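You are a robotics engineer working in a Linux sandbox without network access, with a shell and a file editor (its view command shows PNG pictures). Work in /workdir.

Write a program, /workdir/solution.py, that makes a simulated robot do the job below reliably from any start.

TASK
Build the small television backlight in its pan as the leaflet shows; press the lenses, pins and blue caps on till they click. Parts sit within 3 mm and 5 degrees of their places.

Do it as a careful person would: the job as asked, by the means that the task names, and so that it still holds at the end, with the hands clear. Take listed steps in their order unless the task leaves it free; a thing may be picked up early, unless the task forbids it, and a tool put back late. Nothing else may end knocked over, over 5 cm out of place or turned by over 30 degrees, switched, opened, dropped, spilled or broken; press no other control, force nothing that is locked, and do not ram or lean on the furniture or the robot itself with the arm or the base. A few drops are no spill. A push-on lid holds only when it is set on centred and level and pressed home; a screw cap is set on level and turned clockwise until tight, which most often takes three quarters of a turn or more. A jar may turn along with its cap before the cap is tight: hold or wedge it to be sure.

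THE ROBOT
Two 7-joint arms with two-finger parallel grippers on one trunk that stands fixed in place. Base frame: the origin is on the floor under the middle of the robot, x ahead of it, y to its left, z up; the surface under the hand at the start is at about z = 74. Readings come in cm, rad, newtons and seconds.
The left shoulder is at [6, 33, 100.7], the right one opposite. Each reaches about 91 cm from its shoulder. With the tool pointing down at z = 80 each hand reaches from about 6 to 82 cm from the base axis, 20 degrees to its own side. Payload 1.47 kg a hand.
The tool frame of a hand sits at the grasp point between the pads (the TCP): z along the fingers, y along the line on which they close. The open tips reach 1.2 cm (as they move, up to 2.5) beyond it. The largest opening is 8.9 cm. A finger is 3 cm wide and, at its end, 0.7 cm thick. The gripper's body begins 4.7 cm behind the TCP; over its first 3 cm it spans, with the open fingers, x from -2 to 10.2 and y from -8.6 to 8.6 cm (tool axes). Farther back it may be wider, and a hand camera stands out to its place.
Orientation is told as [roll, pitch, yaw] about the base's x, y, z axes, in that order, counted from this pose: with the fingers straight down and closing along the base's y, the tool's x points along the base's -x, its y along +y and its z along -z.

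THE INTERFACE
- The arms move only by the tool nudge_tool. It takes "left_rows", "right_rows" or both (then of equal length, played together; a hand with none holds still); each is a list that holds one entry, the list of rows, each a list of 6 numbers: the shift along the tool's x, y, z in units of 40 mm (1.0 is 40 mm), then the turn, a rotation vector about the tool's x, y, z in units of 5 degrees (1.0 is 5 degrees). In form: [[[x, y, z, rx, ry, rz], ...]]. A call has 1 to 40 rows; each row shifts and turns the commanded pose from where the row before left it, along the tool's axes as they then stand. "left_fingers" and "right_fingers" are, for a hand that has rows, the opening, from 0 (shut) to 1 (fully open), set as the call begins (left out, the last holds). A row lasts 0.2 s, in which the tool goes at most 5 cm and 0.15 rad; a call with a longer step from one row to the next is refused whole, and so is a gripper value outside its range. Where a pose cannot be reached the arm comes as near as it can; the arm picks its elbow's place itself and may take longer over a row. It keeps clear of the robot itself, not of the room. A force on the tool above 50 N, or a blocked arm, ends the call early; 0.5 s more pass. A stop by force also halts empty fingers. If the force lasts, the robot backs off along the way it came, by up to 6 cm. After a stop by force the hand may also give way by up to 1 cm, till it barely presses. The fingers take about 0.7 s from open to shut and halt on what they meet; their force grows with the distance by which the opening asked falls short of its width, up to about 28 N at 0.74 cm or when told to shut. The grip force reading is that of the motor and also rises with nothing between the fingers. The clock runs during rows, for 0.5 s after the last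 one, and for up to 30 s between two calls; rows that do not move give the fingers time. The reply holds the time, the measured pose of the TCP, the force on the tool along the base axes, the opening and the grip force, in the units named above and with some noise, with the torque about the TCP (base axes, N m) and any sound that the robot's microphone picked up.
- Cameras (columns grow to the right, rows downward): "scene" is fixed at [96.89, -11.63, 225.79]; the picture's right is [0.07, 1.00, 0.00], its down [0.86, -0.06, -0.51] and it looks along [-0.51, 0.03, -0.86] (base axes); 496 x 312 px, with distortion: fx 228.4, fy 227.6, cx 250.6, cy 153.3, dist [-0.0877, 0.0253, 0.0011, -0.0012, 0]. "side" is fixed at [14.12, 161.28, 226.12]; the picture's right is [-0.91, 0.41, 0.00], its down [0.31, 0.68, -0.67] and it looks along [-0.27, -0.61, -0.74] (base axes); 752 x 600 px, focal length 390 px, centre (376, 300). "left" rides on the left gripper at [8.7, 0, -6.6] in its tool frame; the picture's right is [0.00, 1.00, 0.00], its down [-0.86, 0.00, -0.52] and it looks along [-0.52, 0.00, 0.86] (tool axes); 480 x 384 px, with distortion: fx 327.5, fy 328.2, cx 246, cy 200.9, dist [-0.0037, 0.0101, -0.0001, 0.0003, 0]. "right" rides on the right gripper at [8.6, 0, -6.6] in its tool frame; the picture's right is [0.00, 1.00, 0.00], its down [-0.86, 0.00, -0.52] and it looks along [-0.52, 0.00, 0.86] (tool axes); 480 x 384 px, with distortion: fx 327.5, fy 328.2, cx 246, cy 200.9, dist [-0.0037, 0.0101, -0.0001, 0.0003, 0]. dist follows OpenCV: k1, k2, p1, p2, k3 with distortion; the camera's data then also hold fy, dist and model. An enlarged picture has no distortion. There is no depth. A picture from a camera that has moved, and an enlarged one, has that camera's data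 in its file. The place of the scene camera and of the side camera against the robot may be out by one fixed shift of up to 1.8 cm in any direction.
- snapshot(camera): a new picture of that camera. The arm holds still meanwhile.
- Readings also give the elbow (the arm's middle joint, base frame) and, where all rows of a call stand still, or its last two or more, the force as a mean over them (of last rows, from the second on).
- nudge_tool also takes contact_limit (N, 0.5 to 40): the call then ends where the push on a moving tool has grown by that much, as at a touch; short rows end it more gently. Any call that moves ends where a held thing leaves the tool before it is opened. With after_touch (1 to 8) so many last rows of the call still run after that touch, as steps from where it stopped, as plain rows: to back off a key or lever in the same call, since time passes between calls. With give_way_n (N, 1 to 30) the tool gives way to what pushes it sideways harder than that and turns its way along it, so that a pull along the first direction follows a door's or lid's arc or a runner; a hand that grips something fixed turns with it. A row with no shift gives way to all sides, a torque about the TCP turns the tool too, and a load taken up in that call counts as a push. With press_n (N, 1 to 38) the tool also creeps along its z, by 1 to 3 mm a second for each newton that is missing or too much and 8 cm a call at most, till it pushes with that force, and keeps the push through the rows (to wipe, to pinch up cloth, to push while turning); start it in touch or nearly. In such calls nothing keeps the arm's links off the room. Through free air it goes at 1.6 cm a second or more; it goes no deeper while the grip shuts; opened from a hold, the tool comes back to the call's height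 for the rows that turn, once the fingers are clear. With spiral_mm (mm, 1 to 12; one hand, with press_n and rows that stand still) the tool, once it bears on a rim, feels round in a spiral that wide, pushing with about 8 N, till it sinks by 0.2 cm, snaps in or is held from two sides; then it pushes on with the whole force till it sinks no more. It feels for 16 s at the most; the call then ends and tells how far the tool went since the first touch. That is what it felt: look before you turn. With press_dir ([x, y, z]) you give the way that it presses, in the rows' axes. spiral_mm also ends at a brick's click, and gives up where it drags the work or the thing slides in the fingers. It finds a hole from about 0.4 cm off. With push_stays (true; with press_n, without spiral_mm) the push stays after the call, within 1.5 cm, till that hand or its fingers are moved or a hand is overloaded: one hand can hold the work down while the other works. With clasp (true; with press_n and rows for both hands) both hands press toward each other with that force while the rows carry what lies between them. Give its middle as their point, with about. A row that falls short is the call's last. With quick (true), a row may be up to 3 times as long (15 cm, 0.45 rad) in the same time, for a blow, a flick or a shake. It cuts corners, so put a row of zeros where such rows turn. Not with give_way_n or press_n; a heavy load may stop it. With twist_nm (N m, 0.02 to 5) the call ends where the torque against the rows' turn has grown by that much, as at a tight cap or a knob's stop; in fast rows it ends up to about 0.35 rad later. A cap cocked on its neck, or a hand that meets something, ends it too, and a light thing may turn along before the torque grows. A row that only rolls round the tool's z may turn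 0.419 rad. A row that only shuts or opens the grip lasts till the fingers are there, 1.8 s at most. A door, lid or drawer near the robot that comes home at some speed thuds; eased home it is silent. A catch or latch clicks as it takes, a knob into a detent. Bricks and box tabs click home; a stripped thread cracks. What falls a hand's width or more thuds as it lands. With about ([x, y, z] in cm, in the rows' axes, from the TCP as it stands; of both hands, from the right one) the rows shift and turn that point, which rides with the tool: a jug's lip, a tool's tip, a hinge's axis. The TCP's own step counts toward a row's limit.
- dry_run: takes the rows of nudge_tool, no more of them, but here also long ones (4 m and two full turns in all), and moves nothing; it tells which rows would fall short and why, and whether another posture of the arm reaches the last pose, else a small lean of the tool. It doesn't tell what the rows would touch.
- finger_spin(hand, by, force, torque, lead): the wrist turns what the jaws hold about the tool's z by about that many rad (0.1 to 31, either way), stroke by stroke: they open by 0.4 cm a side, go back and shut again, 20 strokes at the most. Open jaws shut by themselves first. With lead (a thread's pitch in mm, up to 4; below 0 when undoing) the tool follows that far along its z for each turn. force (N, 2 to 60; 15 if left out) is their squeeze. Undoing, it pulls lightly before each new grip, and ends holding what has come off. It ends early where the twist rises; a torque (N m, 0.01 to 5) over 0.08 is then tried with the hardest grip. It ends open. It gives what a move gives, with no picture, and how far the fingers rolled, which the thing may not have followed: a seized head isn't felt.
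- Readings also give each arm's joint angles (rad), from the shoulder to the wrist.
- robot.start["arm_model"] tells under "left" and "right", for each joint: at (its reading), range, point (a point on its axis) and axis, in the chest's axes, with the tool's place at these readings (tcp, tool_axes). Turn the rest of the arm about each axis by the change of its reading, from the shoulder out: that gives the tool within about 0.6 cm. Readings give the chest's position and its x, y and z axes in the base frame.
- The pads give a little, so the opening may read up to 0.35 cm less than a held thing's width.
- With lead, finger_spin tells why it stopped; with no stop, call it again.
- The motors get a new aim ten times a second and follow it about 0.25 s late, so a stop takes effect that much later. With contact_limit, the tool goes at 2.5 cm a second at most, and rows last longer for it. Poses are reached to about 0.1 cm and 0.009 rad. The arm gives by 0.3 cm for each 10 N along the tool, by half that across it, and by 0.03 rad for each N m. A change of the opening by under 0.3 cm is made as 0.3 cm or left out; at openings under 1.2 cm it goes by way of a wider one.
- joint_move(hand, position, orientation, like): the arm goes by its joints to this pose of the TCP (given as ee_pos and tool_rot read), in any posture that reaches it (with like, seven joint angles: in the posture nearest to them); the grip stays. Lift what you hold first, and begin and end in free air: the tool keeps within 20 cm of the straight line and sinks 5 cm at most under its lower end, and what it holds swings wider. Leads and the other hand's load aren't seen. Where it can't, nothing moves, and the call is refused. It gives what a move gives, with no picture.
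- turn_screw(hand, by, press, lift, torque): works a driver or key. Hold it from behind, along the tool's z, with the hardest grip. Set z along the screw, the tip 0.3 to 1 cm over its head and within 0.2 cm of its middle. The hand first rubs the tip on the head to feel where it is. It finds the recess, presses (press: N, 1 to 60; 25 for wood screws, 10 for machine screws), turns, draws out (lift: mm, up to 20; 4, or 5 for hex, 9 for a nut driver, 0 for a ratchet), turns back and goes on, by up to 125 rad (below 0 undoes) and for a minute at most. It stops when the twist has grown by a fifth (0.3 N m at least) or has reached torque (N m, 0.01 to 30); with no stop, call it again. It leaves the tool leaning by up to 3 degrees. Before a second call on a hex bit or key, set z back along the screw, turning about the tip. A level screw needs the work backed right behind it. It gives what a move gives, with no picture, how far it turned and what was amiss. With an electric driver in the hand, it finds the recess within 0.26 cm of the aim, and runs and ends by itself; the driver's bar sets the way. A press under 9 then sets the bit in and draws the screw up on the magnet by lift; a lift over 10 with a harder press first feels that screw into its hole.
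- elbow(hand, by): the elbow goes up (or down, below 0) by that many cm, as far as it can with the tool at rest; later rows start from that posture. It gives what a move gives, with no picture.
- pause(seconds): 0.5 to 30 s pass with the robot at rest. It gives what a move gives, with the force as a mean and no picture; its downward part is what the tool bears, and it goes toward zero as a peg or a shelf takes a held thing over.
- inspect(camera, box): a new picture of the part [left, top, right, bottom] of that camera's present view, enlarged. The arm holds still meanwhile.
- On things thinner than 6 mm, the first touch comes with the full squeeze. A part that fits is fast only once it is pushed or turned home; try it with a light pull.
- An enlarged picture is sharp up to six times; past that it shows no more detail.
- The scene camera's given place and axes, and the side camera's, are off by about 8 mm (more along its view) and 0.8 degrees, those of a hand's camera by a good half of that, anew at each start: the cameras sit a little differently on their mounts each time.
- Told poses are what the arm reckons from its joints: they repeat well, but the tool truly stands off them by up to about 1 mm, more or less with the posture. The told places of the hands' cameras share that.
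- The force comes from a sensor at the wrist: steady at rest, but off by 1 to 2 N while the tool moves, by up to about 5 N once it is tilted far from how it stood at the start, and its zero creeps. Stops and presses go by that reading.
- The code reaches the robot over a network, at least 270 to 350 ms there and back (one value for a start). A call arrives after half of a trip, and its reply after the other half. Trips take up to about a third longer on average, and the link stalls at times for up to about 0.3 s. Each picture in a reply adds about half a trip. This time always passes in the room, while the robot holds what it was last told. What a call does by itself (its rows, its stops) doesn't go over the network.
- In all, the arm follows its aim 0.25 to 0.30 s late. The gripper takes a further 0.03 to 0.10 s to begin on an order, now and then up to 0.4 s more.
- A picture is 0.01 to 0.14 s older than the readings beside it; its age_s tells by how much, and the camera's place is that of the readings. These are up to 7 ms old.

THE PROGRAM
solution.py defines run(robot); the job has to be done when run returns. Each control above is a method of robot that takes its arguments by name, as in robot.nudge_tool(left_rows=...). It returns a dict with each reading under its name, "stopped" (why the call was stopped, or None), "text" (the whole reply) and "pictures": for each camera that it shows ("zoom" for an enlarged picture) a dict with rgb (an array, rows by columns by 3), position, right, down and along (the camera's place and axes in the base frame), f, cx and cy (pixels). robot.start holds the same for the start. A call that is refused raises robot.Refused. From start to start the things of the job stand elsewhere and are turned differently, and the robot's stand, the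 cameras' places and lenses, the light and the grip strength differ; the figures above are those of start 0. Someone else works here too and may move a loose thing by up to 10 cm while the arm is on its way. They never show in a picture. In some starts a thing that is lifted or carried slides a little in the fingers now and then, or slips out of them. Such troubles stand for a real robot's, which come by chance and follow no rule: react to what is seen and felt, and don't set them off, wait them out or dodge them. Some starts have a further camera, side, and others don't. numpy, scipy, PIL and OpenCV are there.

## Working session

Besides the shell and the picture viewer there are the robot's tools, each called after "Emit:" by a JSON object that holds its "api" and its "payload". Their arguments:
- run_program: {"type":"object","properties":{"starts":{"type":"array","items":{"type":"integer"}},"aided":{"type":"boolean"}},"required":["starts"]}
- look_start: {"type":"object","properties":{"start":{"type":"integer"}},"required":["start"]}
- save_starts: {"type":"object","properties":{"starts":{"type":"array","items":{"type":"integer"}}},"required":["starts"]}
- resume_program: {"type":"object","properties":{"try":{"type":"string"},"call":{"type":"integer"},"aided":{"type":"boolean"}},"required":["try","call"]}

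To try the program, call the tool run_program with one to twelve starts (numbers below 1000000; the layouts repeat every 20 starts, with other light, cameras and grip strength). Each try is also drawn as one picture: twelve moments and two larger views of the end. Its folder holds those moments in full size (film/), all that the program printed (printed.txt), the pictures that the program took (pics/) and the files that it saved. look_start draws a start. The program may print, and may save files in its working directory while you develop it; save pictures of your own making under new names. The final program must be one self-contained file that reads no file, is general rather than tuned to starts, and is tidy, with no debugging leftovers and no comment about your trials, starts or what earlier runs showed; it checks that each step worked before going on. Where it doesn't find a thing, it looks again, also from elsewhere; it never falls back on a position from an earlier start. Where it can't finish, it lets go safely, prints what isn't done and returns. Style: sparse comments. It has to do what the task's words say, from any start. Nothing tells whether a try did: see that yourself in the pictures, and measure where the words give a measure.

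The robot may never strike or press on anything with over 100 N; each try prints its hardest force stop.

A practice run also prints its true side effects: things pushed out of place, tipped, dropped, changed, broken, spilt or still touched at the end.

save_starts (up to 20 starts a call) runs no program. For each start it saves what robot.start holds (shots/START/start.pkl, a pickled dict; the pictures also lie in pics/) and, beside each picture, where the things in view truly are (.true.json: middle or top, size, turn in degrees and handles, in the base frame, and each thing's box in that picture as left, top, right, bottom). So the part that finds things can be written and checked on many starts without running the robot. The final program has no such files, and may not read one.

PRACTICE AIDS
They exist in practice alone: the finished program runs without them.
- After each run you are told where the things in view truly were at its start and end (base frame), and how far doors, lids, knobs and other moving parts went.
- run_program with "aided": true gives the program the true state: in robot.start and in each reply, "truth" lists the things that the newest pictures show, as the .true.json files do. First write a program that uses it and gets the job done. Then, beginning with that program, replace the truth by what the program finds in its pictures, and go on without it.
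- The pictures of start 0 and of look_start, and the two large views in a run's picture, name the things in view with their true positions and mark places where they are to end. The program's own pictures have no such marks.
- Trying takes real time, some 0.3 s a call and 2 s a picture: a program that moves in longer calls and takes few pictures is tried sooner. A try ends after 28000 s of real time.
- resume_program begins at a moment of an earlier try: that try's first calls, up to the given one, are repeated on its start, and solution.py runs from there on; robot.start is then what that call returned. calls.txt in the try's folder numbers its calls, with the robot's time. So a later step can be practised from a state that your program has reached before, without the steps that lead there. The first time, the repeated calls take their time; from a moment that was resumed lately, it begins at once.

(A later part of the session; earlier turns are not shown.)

```bash
cd /workdir && cat src/26_survey.py src/28_bench.py
```

```text
def plan_views(views, step, z, blur=0.0):
    """Each view laid flat at height z: its colours, where it has any, and where it looks the most steeply."""
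    points = grid(step, z)
    layers, slants = [], []
    for view in views:
        uv = view.project(points)
        valid = view.holds(uv, 1) & ((points - view.pose.p) @ view.pose.axis > 5)
        valid = cv2.erode(valid.astype(np.uint8), np.ones((5, 5), np.uint8)) > 0
        layers.append((view.sample(uv, blur), valid))
        slants.append(np.where(valid, np.linalg.norm((points - view.pose.p)[..., :2], axis=-1), 1e3))
    steepest = np.argmin(slants, axis=0)
    return [(image, valid, valid & (steepest == k)) for k, (image, valid) in enumerate(layers)]


def peaks(score, radius, count, floor):
    score = score.astype(np.float32)
    top = (score >= cv2.dilate(score, np.ones((2 * radius + 1,) * 2, np.uint8))) & (score > floor)
    return sorted(map(tuple, np.argwhere(top)), key=lambda k: -score[k])[:count]


def outlines(views, kind, table, count, hue=(0.5, 0.35, 0.15), step=0.2):
    """Places and turns at which the kind's outline shows best in this hue."""
    z = table + kind.level
    slope = np.zeros(grid(step, z).shape[:2] + (2,), np.float32)
    for image, _, mine in plan_views(views, step, z, 0.8):
        grey = image @ np.float32(hue)
        slope[mine] = np.stack([cv2.Sobel(grey, cv2.CV_32F, *d, scale=0.25) for d in ((0, 1), (1, 0))], -1)[mine]
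    slope /= np.sqrt(np.sum(slope ** 2, -1, keepdims=True) + 8.0 ** 2)
    ways = [np.maximum(slope @ np.float32([np.cos(a), np.sin(a)]), 0) ** 4 for a in np.arange(24) * np.pi / 12]
    ways += [np.maximum(ways[k], ways[(k + 12) % 24]) for k in range(24)]
    pad, (nx, ny) = int(16 / step), slope.shape[:2]
    ways = [np.pad(cv2.blur(cv2.dilate(w, np.ones((3, 3), np.uint8)), (3, 3)), pad) for w in ways]
    rows = kind.shape.edges(1e3 * UP)
    rows = rows[::max(1, len(rows) // 90)]
    best, turns = np.zeros((nx, ny), np.float32), np.zeros((nx, ny))
    for yaw in np.arange(0, kind.period, 3.0):
        cells = np.round(rows[:, :3] @ rot_z(yaw).T / step).astype(int) + pad
        bins = np.round((np.degrees(np.arctan2(rows[:, 4], rows[:, 3])) + yaw + np.where(rows[:, 6] < 0, -90, 90)) / 15)
        score = np.zeros((nx, ny), np.float32)
        for (i, j, _), k in zip(cells, bins.astype(int) % 24 + 24 * (rows[:, 6] == 0)):
            score += ways[k][i:i + nx, j:j + ny]
        turns[score > best] = yaw
        best = np.maximum(best, score)
    return [lying(*(AREA[0] + step * np.array(k)), table, turns[k]) for k in peaks(best / len(rows), 4, count, 0.2)]


def showing(views, kind, pose, count=4):
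    """The views that show the most of a thing, the nearest first."""
    corners = pose(np.vstack([kind.hull, kind.middle]))
    shares = [np.mean(v.holds(v.project(corners))) for v in views]
    order = sorted(range(len(views)), key=lambda k: norm(views[k].pose.p - pose.p) - 20 * shares[k])
    return [views[k] for k in order if shares[k] > 0.3][:count]


def find_large(views, kind, table, taken=()):
    """The best fit of a large kind, away from the places that others have taken."""
    found = []
    for guess in [g for g in outlines(views, kind, table, 16) if all(norm(flat(g.p - p)) > 6 for p in taken)][:6]:
        for base in (2.0, 0.0) if kind is DIFFUSER else (0.0,):
            near = showing(views, kind, guess.shifted(base * UP))
            if near:
                p = near[0].at_height(near[0].project(guess.p + kind.level * UP), table + kind.level - (kind is DIFFUSER) * (2 - base))
                found.append(fit(near, kind.shape, Pose(flat(p) + (table + base) * UP, guess.R),
                                 (0.5, 0.5, 0.1, 0.4, 0.4, 2.5), (0.9, 0.35, 0.15)))
    return sorted([pose for pose in found if pose.score > 0.5 and pose.seen > 0.4], key=lambda pose: -pose.score)[:1]


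YELLOW, BLUE, WHITE = vec(0.5, 0.5, -1.0), vec(-1.0, 0.0, 1.0), vec(0.55, 0.0, 0.45)


def spots(view, hue, radius, z, floor, spare=0, skip=None):
    """Pixels that stand out in this hue against a ring round them, of which so many twelfths may be alike."""
    scale = view.f[0] / norm(view.at_height(view.c, z) - view.pose.p)
    shrink = min(1.0, 10.0 / (radius * scale))
    image = cv2.resize(view.rgb, None, fx=shrink, fy=shrink, interpolation=cv2.INTER_AREA)
    r = radius * scale * shrink
    field = cv2.GaussianBlur(np.log(image.astype(np.float32) + 10) @ np.float32(hue), (0, 0), 0.12 * r)
    pad, (h, w) = int(r) + 1, field.shape
    if skip is not None and not skip.all():
        skip = cv2.resize(skip.astype(np.uint8), (w, h)) > 0
        field[skip] = np.median(field[~skip])
    wide = np.pad(field, pad, mode="edge")
    offsets = [np.round(pad + r * vec(np.cos(a), np.sin(a))).astype(int) for a in np.arange(12) * np.pi / 6]
    excess = field - np.sort([wide[i:i + h, j:j + w] for i, j in offsets], axis=0)[-1 - spare]
    score = cv2.GaussianBlur(np.maximum(excess, 0), (0, 0), 0.15 * r)
    found = [((vec(j, i) + 0.5) / shrink - 0.5, float(score[i, j])) for i, j in peaks(score, int(0.4 * r), 60, floor)]
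    return [(uv, strength) for uv, strength in found if view.holds(uv, 2)]


def circles(view, radius, z, floor):
    """Pixels round which an edge, however faint, runs at this radius."""
    r = radius * view.f[0] / norm(view.at_height(view.c, z) - view.pose.p)
    grey = cv2.GaussianBlur(np.log(view.rgb.astype(np.float32) + 30).mean(2), (0, 0), 0.7)
    slope = np.stack([cv2.Sobel(grey, cv2.CV_32F, *d) for d in ((1, 0), (0, 1))], -1)
    size = np.linalg.norm(slope, axis=-1, keepdims=True)
    slope /= np.hypot(size, 1.5 * np.median(size) + 0.01)
    pad, (h, w), score = int(1.2 * r) + 1, grey.shape, 0
    for way in ring(0, 0, 0, 1, n=24)[:, :2].astype(np.float32):
        across = np.pad((slope @ way) ** 12, pad)
        corners = np.round(pad + r * np.outer((0.93, 1.0, 1.07), way)).astype(int)
        score = score + np.max([across[i:i + h, j:j + w] for j, i in corners], axis=0) / 24
    return [(vec(j, i), float(score[i, j])) for i, j in peaks(score, int(0.6 * r), 30, floor) if view.holds(vec(j, i), 2)]


def tint(views, points, hue):
    """The mean hue at each of the points, over the views that show it."""
    total, count = 0, 0
    for view in views:
        uv = view.project(points)
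        total = total + np.log(view.sample(uv[None], 0.5)[0] + 10) @ hue * view.holds(uv)
        count = count + view.holds(uv)
    return np.where(count > 0, total / np.maximum(count, 1), np.nan)


def lit(views, pose):
    """How many of a strip's two LEDs stand out in yellow."""
    yellow = tint(views, pose([(u + d, 0, 0.25) for u in (-2.7, 2.7) for d in (0, -0.7, 0.7)]), YELLOW).reshape(2, 3)
    return int(np.sum(yellow[:, 0] - np.fmax(yellow[:, 1], yellow[:, 2]) > 0.2))


def shows_back(views, pose):
    """Whether a plain cream band lies here, unlike the ground on either side of it."""
    rows = [pose([(u, v, 0.16) for u in np.arange(-4, 4.1, 0.2)]) for v in (0, -0.6, 0.6, -1.35, 1.35)]
    bands = [tint(views, points, YELLOW) for points in rows]
    own, seen = np.fmax(bands[1], bands[2]), np.isfinite(bands[0] + bands[1] + bands[2])
    if seen.sum() < 23 or np.sum(bands[0] - own > 0.2) > 1 or not -0.1 < np.median(own[seen]) < 0.3:
        return False
    steps = [np.nanmedian(np.r_[bands[0] - side, 0]) for side in bands[3:]]
    return np.nanmedian(tint(views, rows[0], WHITE)) > 4.9 and all(step > 0.05 or step < -0.15 for step in steps)


def led_pairs(views, table):
    guesses = []
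    for view in views:
        leds = [(view.at_height(uv, table + 1.0), s) for uv, s in spots(view, YELLOW, 0.55, table + 1.0, 0.15, 1)]
        for k, (a, first) in enumerate(leds):
            for b, second in leds[:k]:
                if 4.2 < norm(b - a) < 6.2:
                    guess = Pose((a + b) / 2, rot_z(heading(b - a)))
                    guess.score, guess.view = min(first, second), view
                    guesses.append(guess)
    return distinct(guesses, 0.6, 8)


def find_strips(views, table):
    guesses = led_pairs(views, table)
    for guess in outlines(views, STRIP, table, 12):
        guess = guess.shifted(STRIP.level * UP)
        guesses += [guess] if showing(views, STRIP, guess) else []
    found = []
    for guess in guesses:
        near = showing(views, STRIP, guess, 3) or [guess.view]
        source, fits = getattr(guess, "view", near[0]), []
        for z in (0.0, 0.7, 1.5):
            p = source.at_height(source.project(guess.p), table + z + 0.2) - 0.2 * UP
            pose = fit(near, STRIP.shape, Pose(p, guess.R), (0.3, 0.3, 0.4, 10, 10, 3), (0.7, 0.35, 0.2, 0.12))
            pose.lit = lit(near, pose)
            if pose.lit and pose.p[2] > table - 0.4 and pose.score > 0.7 - 0.2 * pose.lit:
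                pose.score += 0.3 * (pose.lit - 2)
                fits.append(pose)
        found += fits
    sure = distinct([pose for pose in found if pose.lit == 2], 1.0, 15)
    return distinct(sure + [p for p in found if all(norm(flat(p.p - q.p)) > 2.2 for q in sure)], 1.0, 15)


def find_overturned_strips(views, table):
    found = []
    for guess in outlines(views, STRIP, table, 10, 4 * YELLOW) + outlines(views, STRIP, table, 10):
        near = showing(views, STRIP, guess, 3)
        for z in (0.1, 0.8, 1.7) if near else ():
            p = near[0].at_height(near[0].project(guess.p + STRIP.level * UP), table + z + 0.2) - 0.2 * UP
            pose = fit(near, STRIP_BACK, Pose(p, guess.R), (0.4, 0.4, 0.4, 10, 10, 3), (0.8, 0.35, 0.2, 0.12))
            if pose.score > 0.58 and pose.p[2] > table - 0.4 and shows_back(near, pose):
                found.append(overturned(pose))
    return distinct(found, 2.5)


def overturned(pose):
    other = pose @ OVERTURN
    other.score = pose.score
    return other


def find_covered_strips(views, table, heights):
    """Strips of which only a part shows between other things."""
    open_views = [copy.copy(view) for view in views]
    for view in open_views:
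        view.hidden = view.hidden | heights.shade(view, table)
    found = []
    for guess in outlines(views, STRIP, table, 60):
        near = showing(open_views, STRIP, guess, 3)
        if near and np.mean(heights.at(guess(STRIP.solid)) > table + 0.05) < 0.75:
            pose = fit(near, STRIP.shape, guess, (0.5, 0.5, 0.05, 1, 1, 3), (0.9, 0.35, 0.15))
            middle, sides = [pose([(u, v, 0.16) for u in np.arange(-5, 5, 0.3) for v in (-half, half)]) for half in (0.55, 1.3)]
            steps = tint(near, middle, WHITE) - tint(near, sides, WHITE)
            cream = (steps > 0.25) & (tint(near, middle, YELLOW) > -0.1)
            if pose.score > 0.55 and cream.sum() > max(12, 0.8 * np.isfinite(steps).sum()):
                found.append(pose)
    return distinct(found, 2.0)


def distinct(poses, apart, turned=180):
    kept = []
    for pose in sorted(poses, key=lambda p: -p.score):
        if all(norm(flat(pose.p - q.p)) > apart or abs(wrap(pose.yaw - q.yaw, 180)) > turned for q in kept):
            kept.append(pose)
    return kept


def bare_bench(views, table):
    """Where some view shows the bench's own colour, which has less red than anything that stands on it."""
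    bare = np.zeros(grid(2 * CELL, table).shape[:2], bool)
    for image, valid, _ in plan_views(views, 2 * CELL, table, 1.0):
        red = np.log((image[..., 0] + 10) / (image[..., 1] + 10))
        if valid.any():
            bare |= valid & (red < np.percentile(red[valid], 15) + 0.11) & (image[..., 1] > 35)
    return cv2.resize(bare.astype(np.uint8), None, fx=2, fy=2, interpolation=cv2.INTER_NEAREST)


def stances(kind):
    """Turns from which to start the fit of a round part."""
    leans = {PIN: (0, 40, 75, 106, 180), LENS: (0, 25, 55, 90, 125, 155, 180), CAP: (0, 90, 180)}[kind]
    return [rot_z(az) @ rot_y(lean) for lean in leans for az in (range(0, 360, 30) if lean % 180 else (0,))]


def resting(kind, rot, point, z):
    """The pose with the part's middle over the point and its lowest spot at height z."""
    r, h = exposed(kind, rot).shape.r, exposed(kind, rot).shape.z
    low = np.min(h * rot[2, 2] - r * np.sqrt(max(0.0, 1 - rot[2, 2] ** 2)))
    return Pose(vec(*(point - rot @ kind.middle)[:2], z - low), rot)


def silhouette(view, kind, pose):
    mask = np.zeros(view.rgb.shape[:2], np.uint8)
    rings = [view.project(pose(ring(0, 0, z, r)[:, :3])) for r, z in zip(kind.shape.r, kind.shape.z)]
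    for a, b in zip(rings, rings[1:]):
        cv2.fillConvexPoly(mask, cv2.convexHull(np.round(np.clip(8 * np.vstack([a, b]), -3e4, 3e4)).astype(np.int32)), 1, shift=3)
    return mask


def overlap(views, kind, pose):
    """How well the part's silhouette matches a patch of its own colour; white in the shade shows by its want of blue."""
    shares = []
    for view in views:
        inside = silhouette(view, exposed(kind, pose.R), pose)
        reach = int(0.4 * view.f[0] / norm(pose.p - view.pose.p)) + 1
        about = cv2.dilate(inside, np.ones((2 * reach + 1,) * 2, np.uint8)) > view.hidden
        inside = inside[about] > 0
        if inside.sum() > 20 and (~inside).sum() > 20:
            values = np.log(view.rgb[about] + 10.0) @ np.transpose([BLUE] if kind is CAP else [WHITE, -BLUE])
            own, other = np.percentile(values[inside], 60, axis=0), np.median(values[~inside], axis=0)
            patch = values > other + np.maximum(0.4 * (own - other), 0.08)
            shares.append(np.max(patch[inside].sum(0) / (inside.sum() + patch[~inside].sum(0))))
    return float(np.mean(shares)) if shares else 0.0


def likeness(views, kind, pose):
    """How sure a fit of a round part is; a clear lens on a white ground shows by its edges alone."""
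    patch = overlap(views, kind, pose)
    return float(np.sqrt(pose.score * (max(patch, pose.score) if kind is LENS and pale(views, pose(kind.middle)) else patch)))


def pale(views, point):
    """Whether the spot is about as bright as the brightest round it, as a hole or the bench is not."""
    inside, outside = [tint(views, point + ring(0, 0, 0, r)[:, :3], WHITE) for r in (0.6, 1.25)]
    return np.nanmedian(np.r_[inside, -9]) > np.nanpercentile(np.r_[outside, -9], 70) - 0.3


def fit_round(views, kind, point, base, known=None):
    """The best pose of a round part that the first view shows at this point, resting at about this height."""
    uv, fits = views[0].project(point), []
    for rot in stances(kind):
        shown = exposed(kind, rot)
        pose = resting(kind, rot, point, base)
        pose = resting(kind, rot, views[0].at_height(uv, pose(shown.middle)[2]), base)
        lean = 0.5 if abs(rot[2, 2]) > 0.99 else 8.0
        fits.append(fit(views[:2], shown.shape, pose, (0.2, 0.2, 0.1, lean, lean, 10), (0.45, 0.2), 120))
    fits = sorted(fits, key=lambda f: -f.score)[:5] + ([] if known is None else [known])
    fits = [fit(views, exposed(kind, f.R).shape, f, (0.1, 0.1, 0.1, 3, 3, 5), (0.2, 0.1), 120) for f in fits]
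    for pose in fits:
        pose.score = likeness(views, kind, pose)
    return max(fits, key=lambda f: f.score)


def sighted(view, uv, heights, table):
    """The middle of a round part that shows at this pixel and rests on what is known to stand there."""
    ray = view.at_height(np.tile(uv, (40, 1)), table + 0.6 + np.linspace(3.9, 0, 40)[:, None])
    return ray[np.argmax(np.r_[ray[:-1, 2] - 0.6 <= heights.at(ray[:-1]), True])]


def round_guesses(views, kind, heights, table, shaded):
    """Spots that have a round kind's size and hue, the clearest first; shaded leaves out what is known."""
    guesses = []
    hue, radius = (BLUE, 1.15) if kind is CAP else (WHITE, 1.5)
    for view in views:
        skip = (view.hidden > 0) | (shaded and heights.shade(view, table))
        for uv, strength in spots(view, hue, radius, table + 0.6, 0.14, 3, skip):
            guess = Pose(view.at_height(uv, table + 0.6) if shaded else sighted(view, uv, heights, table))
            guess.score, guess.view = strength, view
            guesses.append(guess)
    return distinct(guesses, 0.8)


def faint_lenses(views, heights, table):
    """Where a lens may lie on a white ground; only a close look can tell."""
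    seen = [(sighted(view, uv, heights, table), score, view) for view in views for uv, score in circles(view, 0.9, table + 1.2, 0.36)]
    guesses = []
    for point, score, view in seen:
        guess = Pose(point - 0.6 * UP)
        guess.score = 0.3 + 0.3 * score + 0.05 * min(2, sum(v is not view and norm(flat(p - point)) < 0.6 for p, _, v in seen))
        if guess.score > 0.5 and pale([view], point):
            guesses.append(guess)
    return distinct(guesses, 0.8)


def find_on_stands(views, board):
    """The lenses that sit on their stands on the peg board."""
    found = []
    for u, v in STANDS + [(2.0, -2.5), (2.0, 2.5)]:
        guess = Pose(board((u, v, 1.4)))
        near = showing(views, LENS, guess, 3)
        pose = fit(near, LENS.shape, guess, (0.2, 0.2, 0.05, 0, 0, 0), (0.35, 0.15)) if near else None
        if pose and overlap(near, LENS, pose) > 0.5:
            found.append(pose)
    return found
COUNTS = {PAN: 1, BOARD: 1, REST: 1, DIFFUSER: 1, FRAME: 1, REFLECTOR: 1, STRIP: 3, LENS: 6, PIN: 2, CAP: 4}


class Bench:
    """What is known of the work top and of the things on it."""

    def __init__(self, table):
        self.table = table
        self.things, self.doubtful = [], []
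        self.bare, self.covered = np.zeros((2,) + grid(CELL, 0).shape[:2], np.uint8)
        self.level = np.full(self.bare.shape, table, np.float32)
        self.ground = self.level

    def all(self, kind):
        return [t for t in self.things if t.kind is kind]

    def loose(self, kind):
        return [t for t in self.all(kind) if t.seat is None]

    def missing(self, kind):
        return COUNTS[kind] - len(self.all(kind))

    @property
    def pan(self):
        return self.all(PAN)[0]

    def move_pan(self, pose):
        self.pan.pose = pose
        for thing in self.things:
            if thing.seat is not None:
                thing.pose = pose @ thing.seat

    def heights(self, *without):
        return Heights(self.ground, [t for t in self.things if t not in without])

    @property
    def known(self):
        return self.bare | swell(self.covered, 1.2)

    @property
    def top(self):
        """Where there is bench to bear a thing."""
        return self.bare | (1 - swell(1 - swell(self.bare | self.covered, 1.0), 1.0)) & self.known

    def chart(self, views):
        """Takes whatever is neither bare bench nor a known thing, and lies behind the front edge, as an obstacle."""
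        self.bare |= bare_bench(views, self.table)
        self.covered |= Heights(self.level, self.things).z > self.table
        known = self.known
        strange = (1 - known) & np.maximum.accumulate(known, axis=0)
        strange = swell(1 - swell(1 - strange, 1.3), 1.3)
        depth = cv2.distanceTransform(strange, cv2.DIST_L2, 3) * CELL
        self.ground = self.level + strange * np.minimum(1.5 + 2.5 * depth, 12.0)

    def add(self, kind, poses):
        for pose in sorted(poses, key=lambda p: -p.score):
            thing = Thing(kind, pose)
            others = [t.middle for t in self.things if t.kind is kind or t.kind.round and kind.round]
            if kind is STRIP:
                others += [t.pose((u, 0, 0)) for t in self.all(kind) if t.seat is not None
                           and abs(wrap(t.pose.yaw - pose.yaw, 180)) < 10 for u in np.arange(-6.0, 6.1)]
            if self.missing(kind) > 0 and all(norm(flat(thing.middle - p)) > 0.9 for p in others):
                self.things.append(thing)
                if kind is DIFFUSER and pose.p[2] > self.table + 1 and not self.all(BLOCK):
                    self.things.append(Thing(BLOCK, pose))

    def forget(self, thing):
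        """Gives up a thing that isn't at its place; what shows there counts for less from now on."""
        self.things.remove(thing)
        if not thing.measured:
            self.doubtful.append((thing.kind, thing.middle))

    def failures(self, kind, point, within=1.5):
        return sum(k is kind and norm(flat(point - p)) < within for k, p in self.doubtful)

    def find(self, views, kind, thorough=False, about=None):
        """Adds the things of a kind that the views show; thorough also looks on and under other things."""
        if self.missing(kind) <= 0:
            return
        if kind.round:
            if kind is LENS and self.all(BOARD):
                self.add(kind, find_on_stands(views, self.all(BOARD)[0].pose))
            found = self.find_round(views, kind, True, about) if self.missing(kind) > 0 else []
            if thorough and sum(pose.score > 0.68 for pose in found) < self.missing(kind):
                found += self.find_round(views, kind, False, about)
            self.add(kind, found)
        elif kind is STRIP:
            for search in (find_strips, find_overturned_strips, functools.partial(find_covered_strips, heights=self.heights())):
                if self.missing(kind) > 0:
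                    self.add(kind, [pose for pose in search(views, self.table) if self.failures(kind, pose.p, 4.0) < 2])
        else:
            taken = [t.pose.p for t in self.things if COUNTS.get(t.kind) == 1 and not (thorough and t.kind is PAN)]
            self.add(kind, find_large(views, kind, self.table, [] if thorough else taken))

    def find_round(self, views, kind, shaded, about):
        heights = Heights(self.level, self.things)
        placed = [t.middle for t in self.things if t.kind.round and (t.kind is kind or t.kind is not LENS or t.seat is None)]
        known, strange = self.known, self.ground > self.level
        apart = lambda pose: 0.0 if about is None else norm(flat(pose.p - about))

        def likely(guess):
            round_it = cells(guess(ring(0, 0, 0, 1.6)[:, :3]))
            return known[round_it].mean() > 0.4 and strange[round_it].mean() < 0.2 and all(norm(flat(guess.p - p)) > 0.9 for p in placed)

        guesses = filter(likely, round_guesses(views, kind, heights, self.table, shaded))
        found = list(filter(likely, faint_lenses(views, heights, self.table))) if kind is LENS and not shaded else []
        for guess in sorted(guesses, key=lambda g: -g.score / (8 + apart(g)))[:10 if shaded else 20]:
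            near = [guess.view] + [v for v in showing(views, kind, guess, 3) if v is not guess.view][:2]
            pose = fit_round(near, kind, guess.p, guess.p[2] - 0.6)
            pose.score -= 0.1 * (np.ptp(heights.at(pose(kind.middle) + disc(0.4, 0.0))) > 0.7)
            found.append(pose)
        for pose in found:
            pose.score -= 0.1 * self.failures(kind, pose(kind.middle)) + 0.005 * apart(pose)
        return [pose for pose in found if pose.score + 0.005 * apart(pose) > 0.5]
```

```bash
cd /workdir && cat src/30_hand.py src/40_moves.py
```

```text
OPEN = 8.9


def tip_at(width):
    """How far the fingertips stand beyond the TCP at this opening."""
    return -2.85 + np.sqrt(5.4 ** 2 - (width / 2 - 0.95) ** 2)


def hand_boxes(width):
    """The hand as boxes (low corner, high corner) in tool axes, the two finger plates first."""
    h, tip = width / 2, tip_at(width)
    halves = [((-1.5, h, tip - 4.0), (1.5, h + 0.76, tip)),
              ((-1.0, h, tip - 4.5), (1.0, h + 1.4, tip - 1.1)),
              ((-1.6, h, tip - 5.5), (1.6, h + 2.4, tip - 3.2)),
              ((-1.8, h, -5.5), (1.8, 5.5 + 0.35 * width, tip - 5.2))]
    boxes = [box for a, b in halves for box in ((a, b), ((a[0], -b[1], a[2]), (b[0], -a[1], b[2])))]
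    boxes += [((-2.2, -6.0, -8.0), (2.2, 6.0, -4.7)), ((2.2, -4.6, -10.0), (10.4, 4.6, -4.7)),
              ((-4.0, -5.5, -24.0), (4.0, 5.5, -8.0))]
    return [(np.array(a, float), np.array(b, float)) for a, b in boxes]


@functools.lru_cache(None)
def hand_points(shut, wide):
    """Points on the hand while it closes from wide to shut: those near the fingertips, and the others."""
    boxes = hand_boxes(wide)
    tip = (tip_at(shut) + tip_at(wide)) / 2
    near = np.vstack([box_points(vec(-1.5, shut / 2 + 0.13, tip - 2.5), vec(1.5, wide / 2 + 0.76, tip), 0.22),
                      box_points(boxes[2][0] + (0, 0.76, 1.4), boxes[2][1], 0.3)])
    return np.vstack([near, near * vec(1, -1, 1)]), np.vstack([box_points(a, b, 1.1) for a, b in boxes[4:]])


def open_fingers():
    h, tip = 4.44, 1.27
    one = np.vstack([line((1.5, h + 0.753, tip - 1.7), (1.5, h + 0.753, tip - 0.4), -1, step=0.16),
                     line((1.4, h + 0.62, tip - 0.12), (1.4, h + 0.28, tip - 0.12), -1, step=0.06),
                     line((0.9, h + 0.046, tip - 0.12), (-0.9, h + 0.046, tip - 0.12), -1, step=0.18),
                     line((-1.45, h - 0.007, tip - 0.7), (-1.45, h - 0.007, tip - 2.8), -1, step=0.2)])
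    return Shape(one, one * vec(1, -1, 1, 1, -1, 1, -1, 1, 1, 1))


def attitude(rot):
    """The (az, tilt, roll) that aim turns into these axes."""
    az, tilt, roll = Rotation.from_matrix(rot @ np.diag([1.0, -1.0, -1.0])).as_euler("ZYX", degrees=True)
    return vec(az, -tilt, roll)


class Setback(Exception):
    """A step didn't work; the part is taken up afresh."""


class Cramped(Setback):
    """The fingers can't get at the part as it lies."""


class Lost(Setback):
    """The part has to be looked for."""

    def __init__(self, thing, why):
        super().__init__(why)
        self.thing = thing


class Arm:
    def __init__(self, robot, side):
        self.robot, self.side = robot, side
        self.sign = 1 if side == "left" else -1
        self.shoulder = vec(*robot.start["chest position"]) + robot.start["arm_model"][side]["point"][0]
        self.clicked = self.dropped = False
        self.read(robot.start)
        self.goal = self.at
        self.asked = OPEN
        self.lens = View(robot.start["pictures"][side])
        self.mount = self.at.inv() @ self.lens.told
        self.fix, self.calibrated = Pose(), False
        self.load = self.hold = self.grasp = self.origin = None

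    def read(self, reply):
        value = lambda name: np.array(reply[f"{self.side}_{name}"], float)
        rot = Rotation.from_euler("xyz", value("tool_rot")).as_matrix() @ np.diag([-1.0, 1.0, -1.0])
        self.at = Pose(value("ee_pos"), rot)
        self.width, self.force, self.joints = float(value("grip_width")), value("force"), value("joint angles")
        self.reply = reply
        self.dropped |= "left the tool" in (reply.get("stopped") or "")
        self.clicked |= any(row.startswith("heard") and ("snap" in row or "click" in row) for row in reply["text"].splitlines())

    @property
    def eye(self):
        return self.mount @ self.fix

    def bearing(self, p):
        return heading(p - self.shoulder)

    def posture(self, p, rot):
        """For many tool poses, with the elbow up: the reach to spare, the wrist's place, its bend and its twist."""
        z, dot = rot[:, :, 2], lambda a, b: np.sum(a * b, axis=1, keepdims=True)
        hub = p - 24.68 * z
        fore = unit(hub - self.shoulder)
        for k in range(3):
            ahead = unit(fore - dot(fore, z) * z)
            d = hub - 7.6 * ahead - self.shoulder
            span = np.sqrt(dot(d, d))
            slack = 64.89 - span[:, 0] if k == 0 else slack
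            along = np.clip((span ** 2 + 29.76 ** 2 - 35.12 ** 2) / (2 * span), -29.76, 29.76)
            fore = unit(d - along * d / span - np.sqrt(29.76 ** 2 - along ** 2) * unit(UP - d * d[:, 2:] / span ** 2))
        bend = np.degrees(np.arccos(np.clip(dot(fore, z)[:, 0], -1, 1)))
        twist = np.degrees(np.arctan2(dot(ahead, rot[:, :, 1]), dot(ahead, rot[:, :, 0]))[:, 0])
        return slack, self.shoulder + d, bend, twist

    def strain(self, p, rot):
        """How awkward each of these tool poses is; infinite where the arm can't take it."""
        slack, _, bend, twist = self.posture(p, rot)
        cost = (twist / 110) ** 4 + 0.4 * np.maximum(4 - slack, 0) + 0.08 * np.maximum(22 - bend, 0)
        return np.where((slack > 0.8) & (np.abs(twist) < 145), cost, np.inf)

    def clearance(self, heights, tool, shut, wide):
        """By how much the hand stands clear above everything at this pose."""
        near, far = hand_points(round(shut, 1), round(wide, 1))
        gap = heights.gap(tool(near))
        if gap < -2.5:
            return gap
        wrist = self.posture(tool.p[None], tool.R[None])[1] + disc(5.0, -5.5)[::151]
        return min(gap, heights.gap(tool(far), True) - 0.3, heights.gap(wrist, True) - 1.0)

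    def play(self, poses, width=None, rest=0, **options):
        """Runs the tool through the poses, one a row; returns whether it got to the end."""
        if width is not None:
            self.asked = width
            options[f"{self.side}_fingers"] = float(np.clip(width / OPEN, 0, 1))
        poses = list(poses) + [poses[-1] if poses else self.goal] * rest
        for k in range(0, len(poses), 40):
            part = poses[k:k + 40]
            steps = [a.inv() @ b for a, b in zip([self.goal] + part, part)]
            rows = [np.r_[step.p / 4, np.degrees(rotvec_of(step.R)) / 5].tolist() for step in steps]
            self.read(self.robot.nudge_tool(**{f"{self.side}_rows": [rows]}, **options))
            self.goal = part[-1]
            if self.reply["stopped"] or "press_n" in options or "out of reach" in self.reply["text"]:
                self.goal = self.at
                return False
        if norm(self.at.p - self.goal.p) > 0.3 and norm(self.force) < 3.5:
            self.goal = self.at
        return True

    def path(self, start, end, step=4.0, pivot=None):
        """Poses from start to end; the pivot (tool axes) goes straight and the wrist turns its safe way round."""
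        pivot = vec(0, 0, 2.5) if pivot is None else pivot
        a, b = attitude(start.R), attitude(end.R)
        for angles, pose in ((a, start), (b, end)):
            bearing = self.bearing(pose.p)
            angles[0] = bearing + wrap(angles[0] - bearing)
        p, q = start(pivot), end(pivot)
        n = int(max(1, np.ceil(norm(q - p) / step), np.ceil(np.abs(b - a).sum() / 7.5)))
        rots = [(t, aim(*(a + t * (b - a)))) for t in np.arange(1, n + 1) / n]
        return [Pose(p + t * (q - p) - rot @ pivot, rot) for t, rot in rots]

    def move(self, *poses, step=4.0, pivot=None, **options):
        ends = (self.goal,) + poses
        return self.play([p for a, b in zip(ends, poses) for p in self.path(a, b, step, pivot)], **options)

    def settle(self, pose, points, tolerance):
        """Takes out what the arm falls short of the pose by, as felt at these points of the tool."""
        point = points.mean(0)
        for gain in (0.9, 0.7, 0.5, 0.5):
            miss, twist = pose(point) - self.at(point), rotvec_of(pose.R @ self.at.R.T)
            misses = np.abs(pose(points) - self.at(points)).max(0)
            if norm(miss) > 1.0 or norm(misses[:2]) < tolerance and misses[2] < 0.15:
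                break
            rot = turn(gain * twist) @ self.goal.R
            self.play([Pose(self.goal(point) + gain * miss - rot @ point, rot)])

    def lower(self, depth, step, limit, sway=0.0):
        """Goes down, circling by the sway, till the depth or a touch; returns whether it touched."""
        n = max(1, int(np.ceil(depth / step)))
        start = self.goal
        rows = [start.shifted(rot_z(50 * k) @ EX * sway * min(1, k / 3, (n - k) / 3) - depth * k / n * UP) for k in range(1, n + 1)]
        return not self.play(rows, contact_limit=limit)

    @property
    def down(self):
        """The way to push for an upright force; its slant makes up for the one at which the arm gives."""
        return unit(-UP - 0.36 * unit(flat(self.at.p - self.shoulder)))

    def press(self, force, rows, poses=(), **options):
        self.play(poses, rest=rows, press_n=force, press_dir=(self.down @ self.goal.R).tolist(), **options)

    def circle(self, radius):
        """Circles ever wider under a light push, so that a peg and its hole find each other."""
        start = self.goal
        self.press(2.5, 2, [start.shifted(rot_z(60 * k) @ EX * radius * min(1, k / 14, (24 - k) / 3)) for k in range(1, 25)])

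    def click(self):
        self.press(30, 5)
        print("      pressed", self.force, self.at.p)  # DEV
        self.press(1.5, 4)

    def rise(self, height, step=1.0):
        self.move(self.goal.shifted(height * UP), step=step)

    def grip(self, width):
        self.play([], width=width, rest=3 + int(abs(width - self.width) / 2.5))

    def take(self, thing, grasp):
        self.load, self.hold, self.grasp = thing, self.at.inv() @ thing.pose, grasp
        self.origin, self.held_width, self.dropped = self.at, self.width, False

    def release(self, spare):
        self.load = None
        self.grip(self.width + spare)

    def check_load(self):
        if self.load and (self.dropped or self.width < min(self.held_width, self.grasp.width) - 0.45):
            thing, self.load = self.load, None
            thing.pose = self.at @ self.hold
            raise Lost(thing, "it slipped out of the fingers")

    def is_at(self, pose):
        return norm(self.at.p - pose.p) < 0.7 and norm(rotvec_of(self.at.R @ pose.R.T)) < 0.05

    def unwind(self, pose):
        """Goes to the pose by the joints, with the elbow up and the wrist untwisted."""
        bearing = self.bearing(pose.p)
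        twist = wrap(attitude(pose.R)[0] - bearing)
        like = [-self.sign * np.radians(bearing), 0.2, 0.0, 2.0, 0.0, 0.8, self.sign * np.radians(twist)]
        rpy = Rotation.from_matrix(pose.R @ np.diag([-1.0, 1.0, -1.0])).as_euler("xyz")
        self.read(self.robot.joint_move(hand=self.side, position=pose.p.tolist(), orientation=rpy.tolist(),
                                        like=[float(v) for v in like]))
        self.goal = self.at

    def picture(self, points=None, margin=0.0):
        """A new view, enlarged about the points if there are any."""
        if points is None:
            pic = self.robot.snapshot(camera=self.side)["pictures"][self.side]
        else:
            lens = self.lens
            q = (self.at @ self.eye).inv()(np.reshape(points, (-1, 3)))
            uv, pad = lens.pixels(q), margin * lens.f[0] / max(q[:, 2].min(), 5)
            size = lens.size * np.clip(np.max((np.ptp(uv, axis=0) + 2 * pad) / lens.size), 1 / 6, 1)
            low = np.clip((uv.min(0) + uv.max(0) - size) / 2, 0, lens.size - size)
            box = [int(round(v)) for v in (*low, *(low + size))]
            pic = self.robot.inspect(camera=self.side, box=box)["pictures"]["zoom"]
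        view = View(pic, self.fix)
        view.tool = view.told @ self.mount.inv()
        self.mask(view)
        return view

    def mask(self, view):
        view.hidden[:] = 0
        for low, high in hand_boxes(self.width)[:8]:
            view.cover((view.pose @ self.eye.inv())(box_points(low - 0.02, high + 0.02, 9.0)))

    def calibrate(self, views):
        """Finds how the camera truly sits from the outline of the open fingers in these views."""
        fingers = open_fingers()
        for view in views:
            view.hidden[:] = 0
        scene = lambda x: [(v, (self.mount @ Pose().stepped(x)).inv(), fingers) for v in views[:4]]
        x, traces, _ = align(scene, [0.35, 0.35, 0.7, 0.008, 0.008, 0.008], (1.8, 0.4, 0.15, 0.1), 3000)
        score = support(traces)[0]
        if score > 0.55:
            self.fix, self.calibrated = Pose().stepped(x), True
        for view in views:
            view.pose = view.told @ self.fix
            self.mask(view)

    def facing(self, point, az, tilt, distance, low=0.0):
        """The tool pose from which the camera sees the point at this distance, low degrees under its middle."""
        rot = aim(az, tilt)
        ray = self.eye.R @ vec(0, np.sin(np.radians(low)), np.cos(np.radians(low)))
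        return Pose(point - rot @ (self.eye.p + distance * ray), rot)
SWEEPS = [[(76, 30), (50, 30), (50, 6), (76, 6), (76, -12), (50, -12), (50, -34), (76, -34), (76, -56), (50, -56)],
          [(82, 42), (62, 42), (44, 42), (44, 18), (63, 18), (84, 18), (83, -3), (63, -3), (44, -3), (44, -24),
           (63, -24), (84, -24), (84, -45), (63, -45), (44, -45), (55, -66), (76, -66)]]


class Crew:
    """The two arms over the bench: getting about and looking."""

    def __init__(self, robot):
        self.robot = robot
        self.arms = [Arm(robot, "left"), Arm(robot, "right")]
        self.bench = Bench(74.0)
        self.busy = None

    def nearest(self, point):
        return min(self.arms, key=lambda arm: norm(flat(point - arm.shoulder)))

    def rest_pose(self, arm):
        return Pose((55, 58 * arm.sign, self.bench.table + 21), aim(20 * arm.sign, 15))

    def park(self):
        arm, self.busy = self.busy, None
        if arm and not self.cross(arm, self.rest_pose(arm)):
            self.untangle(arm)

    def untangle(self, arm):
        """Brings the joints back to the middle of their range, by way of a pose with the upper arm upright."""
        rest = self.rest_pose(arm)
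        self.cross(arm, rest.shifted(vec(-6, -3 * arm.sign, 1)), margin=4.0)
        arm.rise(max(0.0, self.bench.table + 18 - arm.goal.p[2]), 2.0)
        try:
            arm.unwind(rest)
        except self.robot.Refused:
            print(f"the {arm.side} arm keeps its posture")

    def cross(self, arm, goal, width=None, margin=1.6):
        """Takes the hand and its load up, across and down, clear of everything; returns whether it got there."""
        heights = self.bench.heights(arm.load)
        wide = max(arm.width, width or 0)
        near, far = hand_points(round(wide, 1), round(wide, 1))
        gaps = []
        for pose in [arm.goal] + arm.path(arm.goal, goal, 2.0):
            gaps += [heights.gap(pose(near[::3]), True), heights.gap(pose(far), True)]
            if arm.load:
                gaps.append(heights.gap((pose @ arm.hold)(arm.load.kind.underside), True))
        lift = max(0.0, margin - min(gaps)) * UP
        start = arm.goal.shifted(lift)
        if wide > arm.width + 3 and gaps[0] < 4:
            arm.move(start.shifted(2 * UP), step=2.0)
        rise = arm.path(arm.goal, start, 1.5) + [start] if start.p[2] > arm.goal.p[2] + 0.2 else []
        arm.play(rise + arm.path(start, goal.shifted(lift), 3.0 if arm.load else 4.5), width=width)
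        arm.check_load()
        if norm(flat(arm.at.p - goal.p)) > 1.5 or norm(rotvec_of(arm.at.R @ goal.R.T)) > 0.15:
            return False
        if norm(arm.goal.p - goal.p) > 0.01:
            arm.move(goal, step=1.5)
            arm.check_load()
        return arm.is_at(goal)

    def travel(self, arm, goal, width=None):
        if self.busy is not arm:
            self.park()
        self.busy = arm
        if goal.p[2] < self.bench.table + 15 and (abs(arm.joints[2]) > 1.9 or abs(arm.joints[4]) > 2.4) and not arm.load:
            print("      untangle", arm.joints)  # DEV
            self.untangle(arm)
        if not self.cross(arm, goal, width):
            print("      fell short", arm.at.p - goal.p, arm.joints)  # DEV
            self.untangle(arm)
            if not self.cross(arm, goal, width, 2.5):
                raise Setback("the arm can't get there")

    def overview(self, places, distance=32):
        """A view from above of each place."""
        views = {arm: [] for arm in self.arms}
        for x, y in places:
            point = vec(x, y, self.bench.table)
            arm = self.nearest(point)
            tries = [arm.facing(point, az, tilt, distance) for az, tilt in ((0, 31), (arm.bearing(point), 38), (arm.bearing(point), 50))]
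            pose = next((p for p, cost in zip(tries, arm.strain(*stack(tries))) if cost < 1.5), tries[-1])
            if self.busy is not arm:
                self.park()
            self.busy = arm
            if not self.cross(arm, pose, OPEN) and norm(arm.at.p - pose.p) > 5:
                self.untangle(arm)
                self.cross(arm, pose, OPEN)
            views[arm].append(arm.picture())
        for arm, own in views.items():
            if own and not arm.calibrated:
                arm.calibrate(own)
        return [view for own in views.values() for view in own]

    def survey(self):
        for arm in self.arms:
            arm.unwind(Pose((44, 47 * arm.sign, self.bench.table + 24), aim(0, 25)))
        bench, views = self.bench, []
        for sweep in SWEEPS:
            views += self.overview(sweep)
            for kind in COUNTS:
                if kind is LENS:
                    bench.chart(views)
                bench.find(views, kind)
            if not any(bench.missing(kind) for kind in (PAN, STRIP, REFLECTOR, DIFFUSER, FRAME)):
                break
        bench.chart(views)

    def search(self, kind, about=None):
        """Looks for parts of this kind, first about a point and then all over the bench; returns whether any turned up."""
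        bench, views, known = self.bench, [], len(self.bench.all(kind))
        nearby = [] if about is None else [[(np.clip(about[0] + dx, 44, 84), about[1] + dy) for dx, dy in ((-4, 5), (5, 0), (-4, -5))]]
        for sweep in nearby + SWEEPS:
            fresh = self.overview(sweep, 32 if len(sweep) > 3 or not kind.round else 25)
            views = fresh if len(views) < 5 else views + fresh
            bench.find(views, kind, True, about)
            print("   search", kind.name, [(t.pose.p.round(1), round(t.pose.score, 2)) for t in bench.all(kind)[known:]])  # DEV
            if len(bench.all(kind)) > known:
                bench.chart(fresh)
                return True
        return False
```

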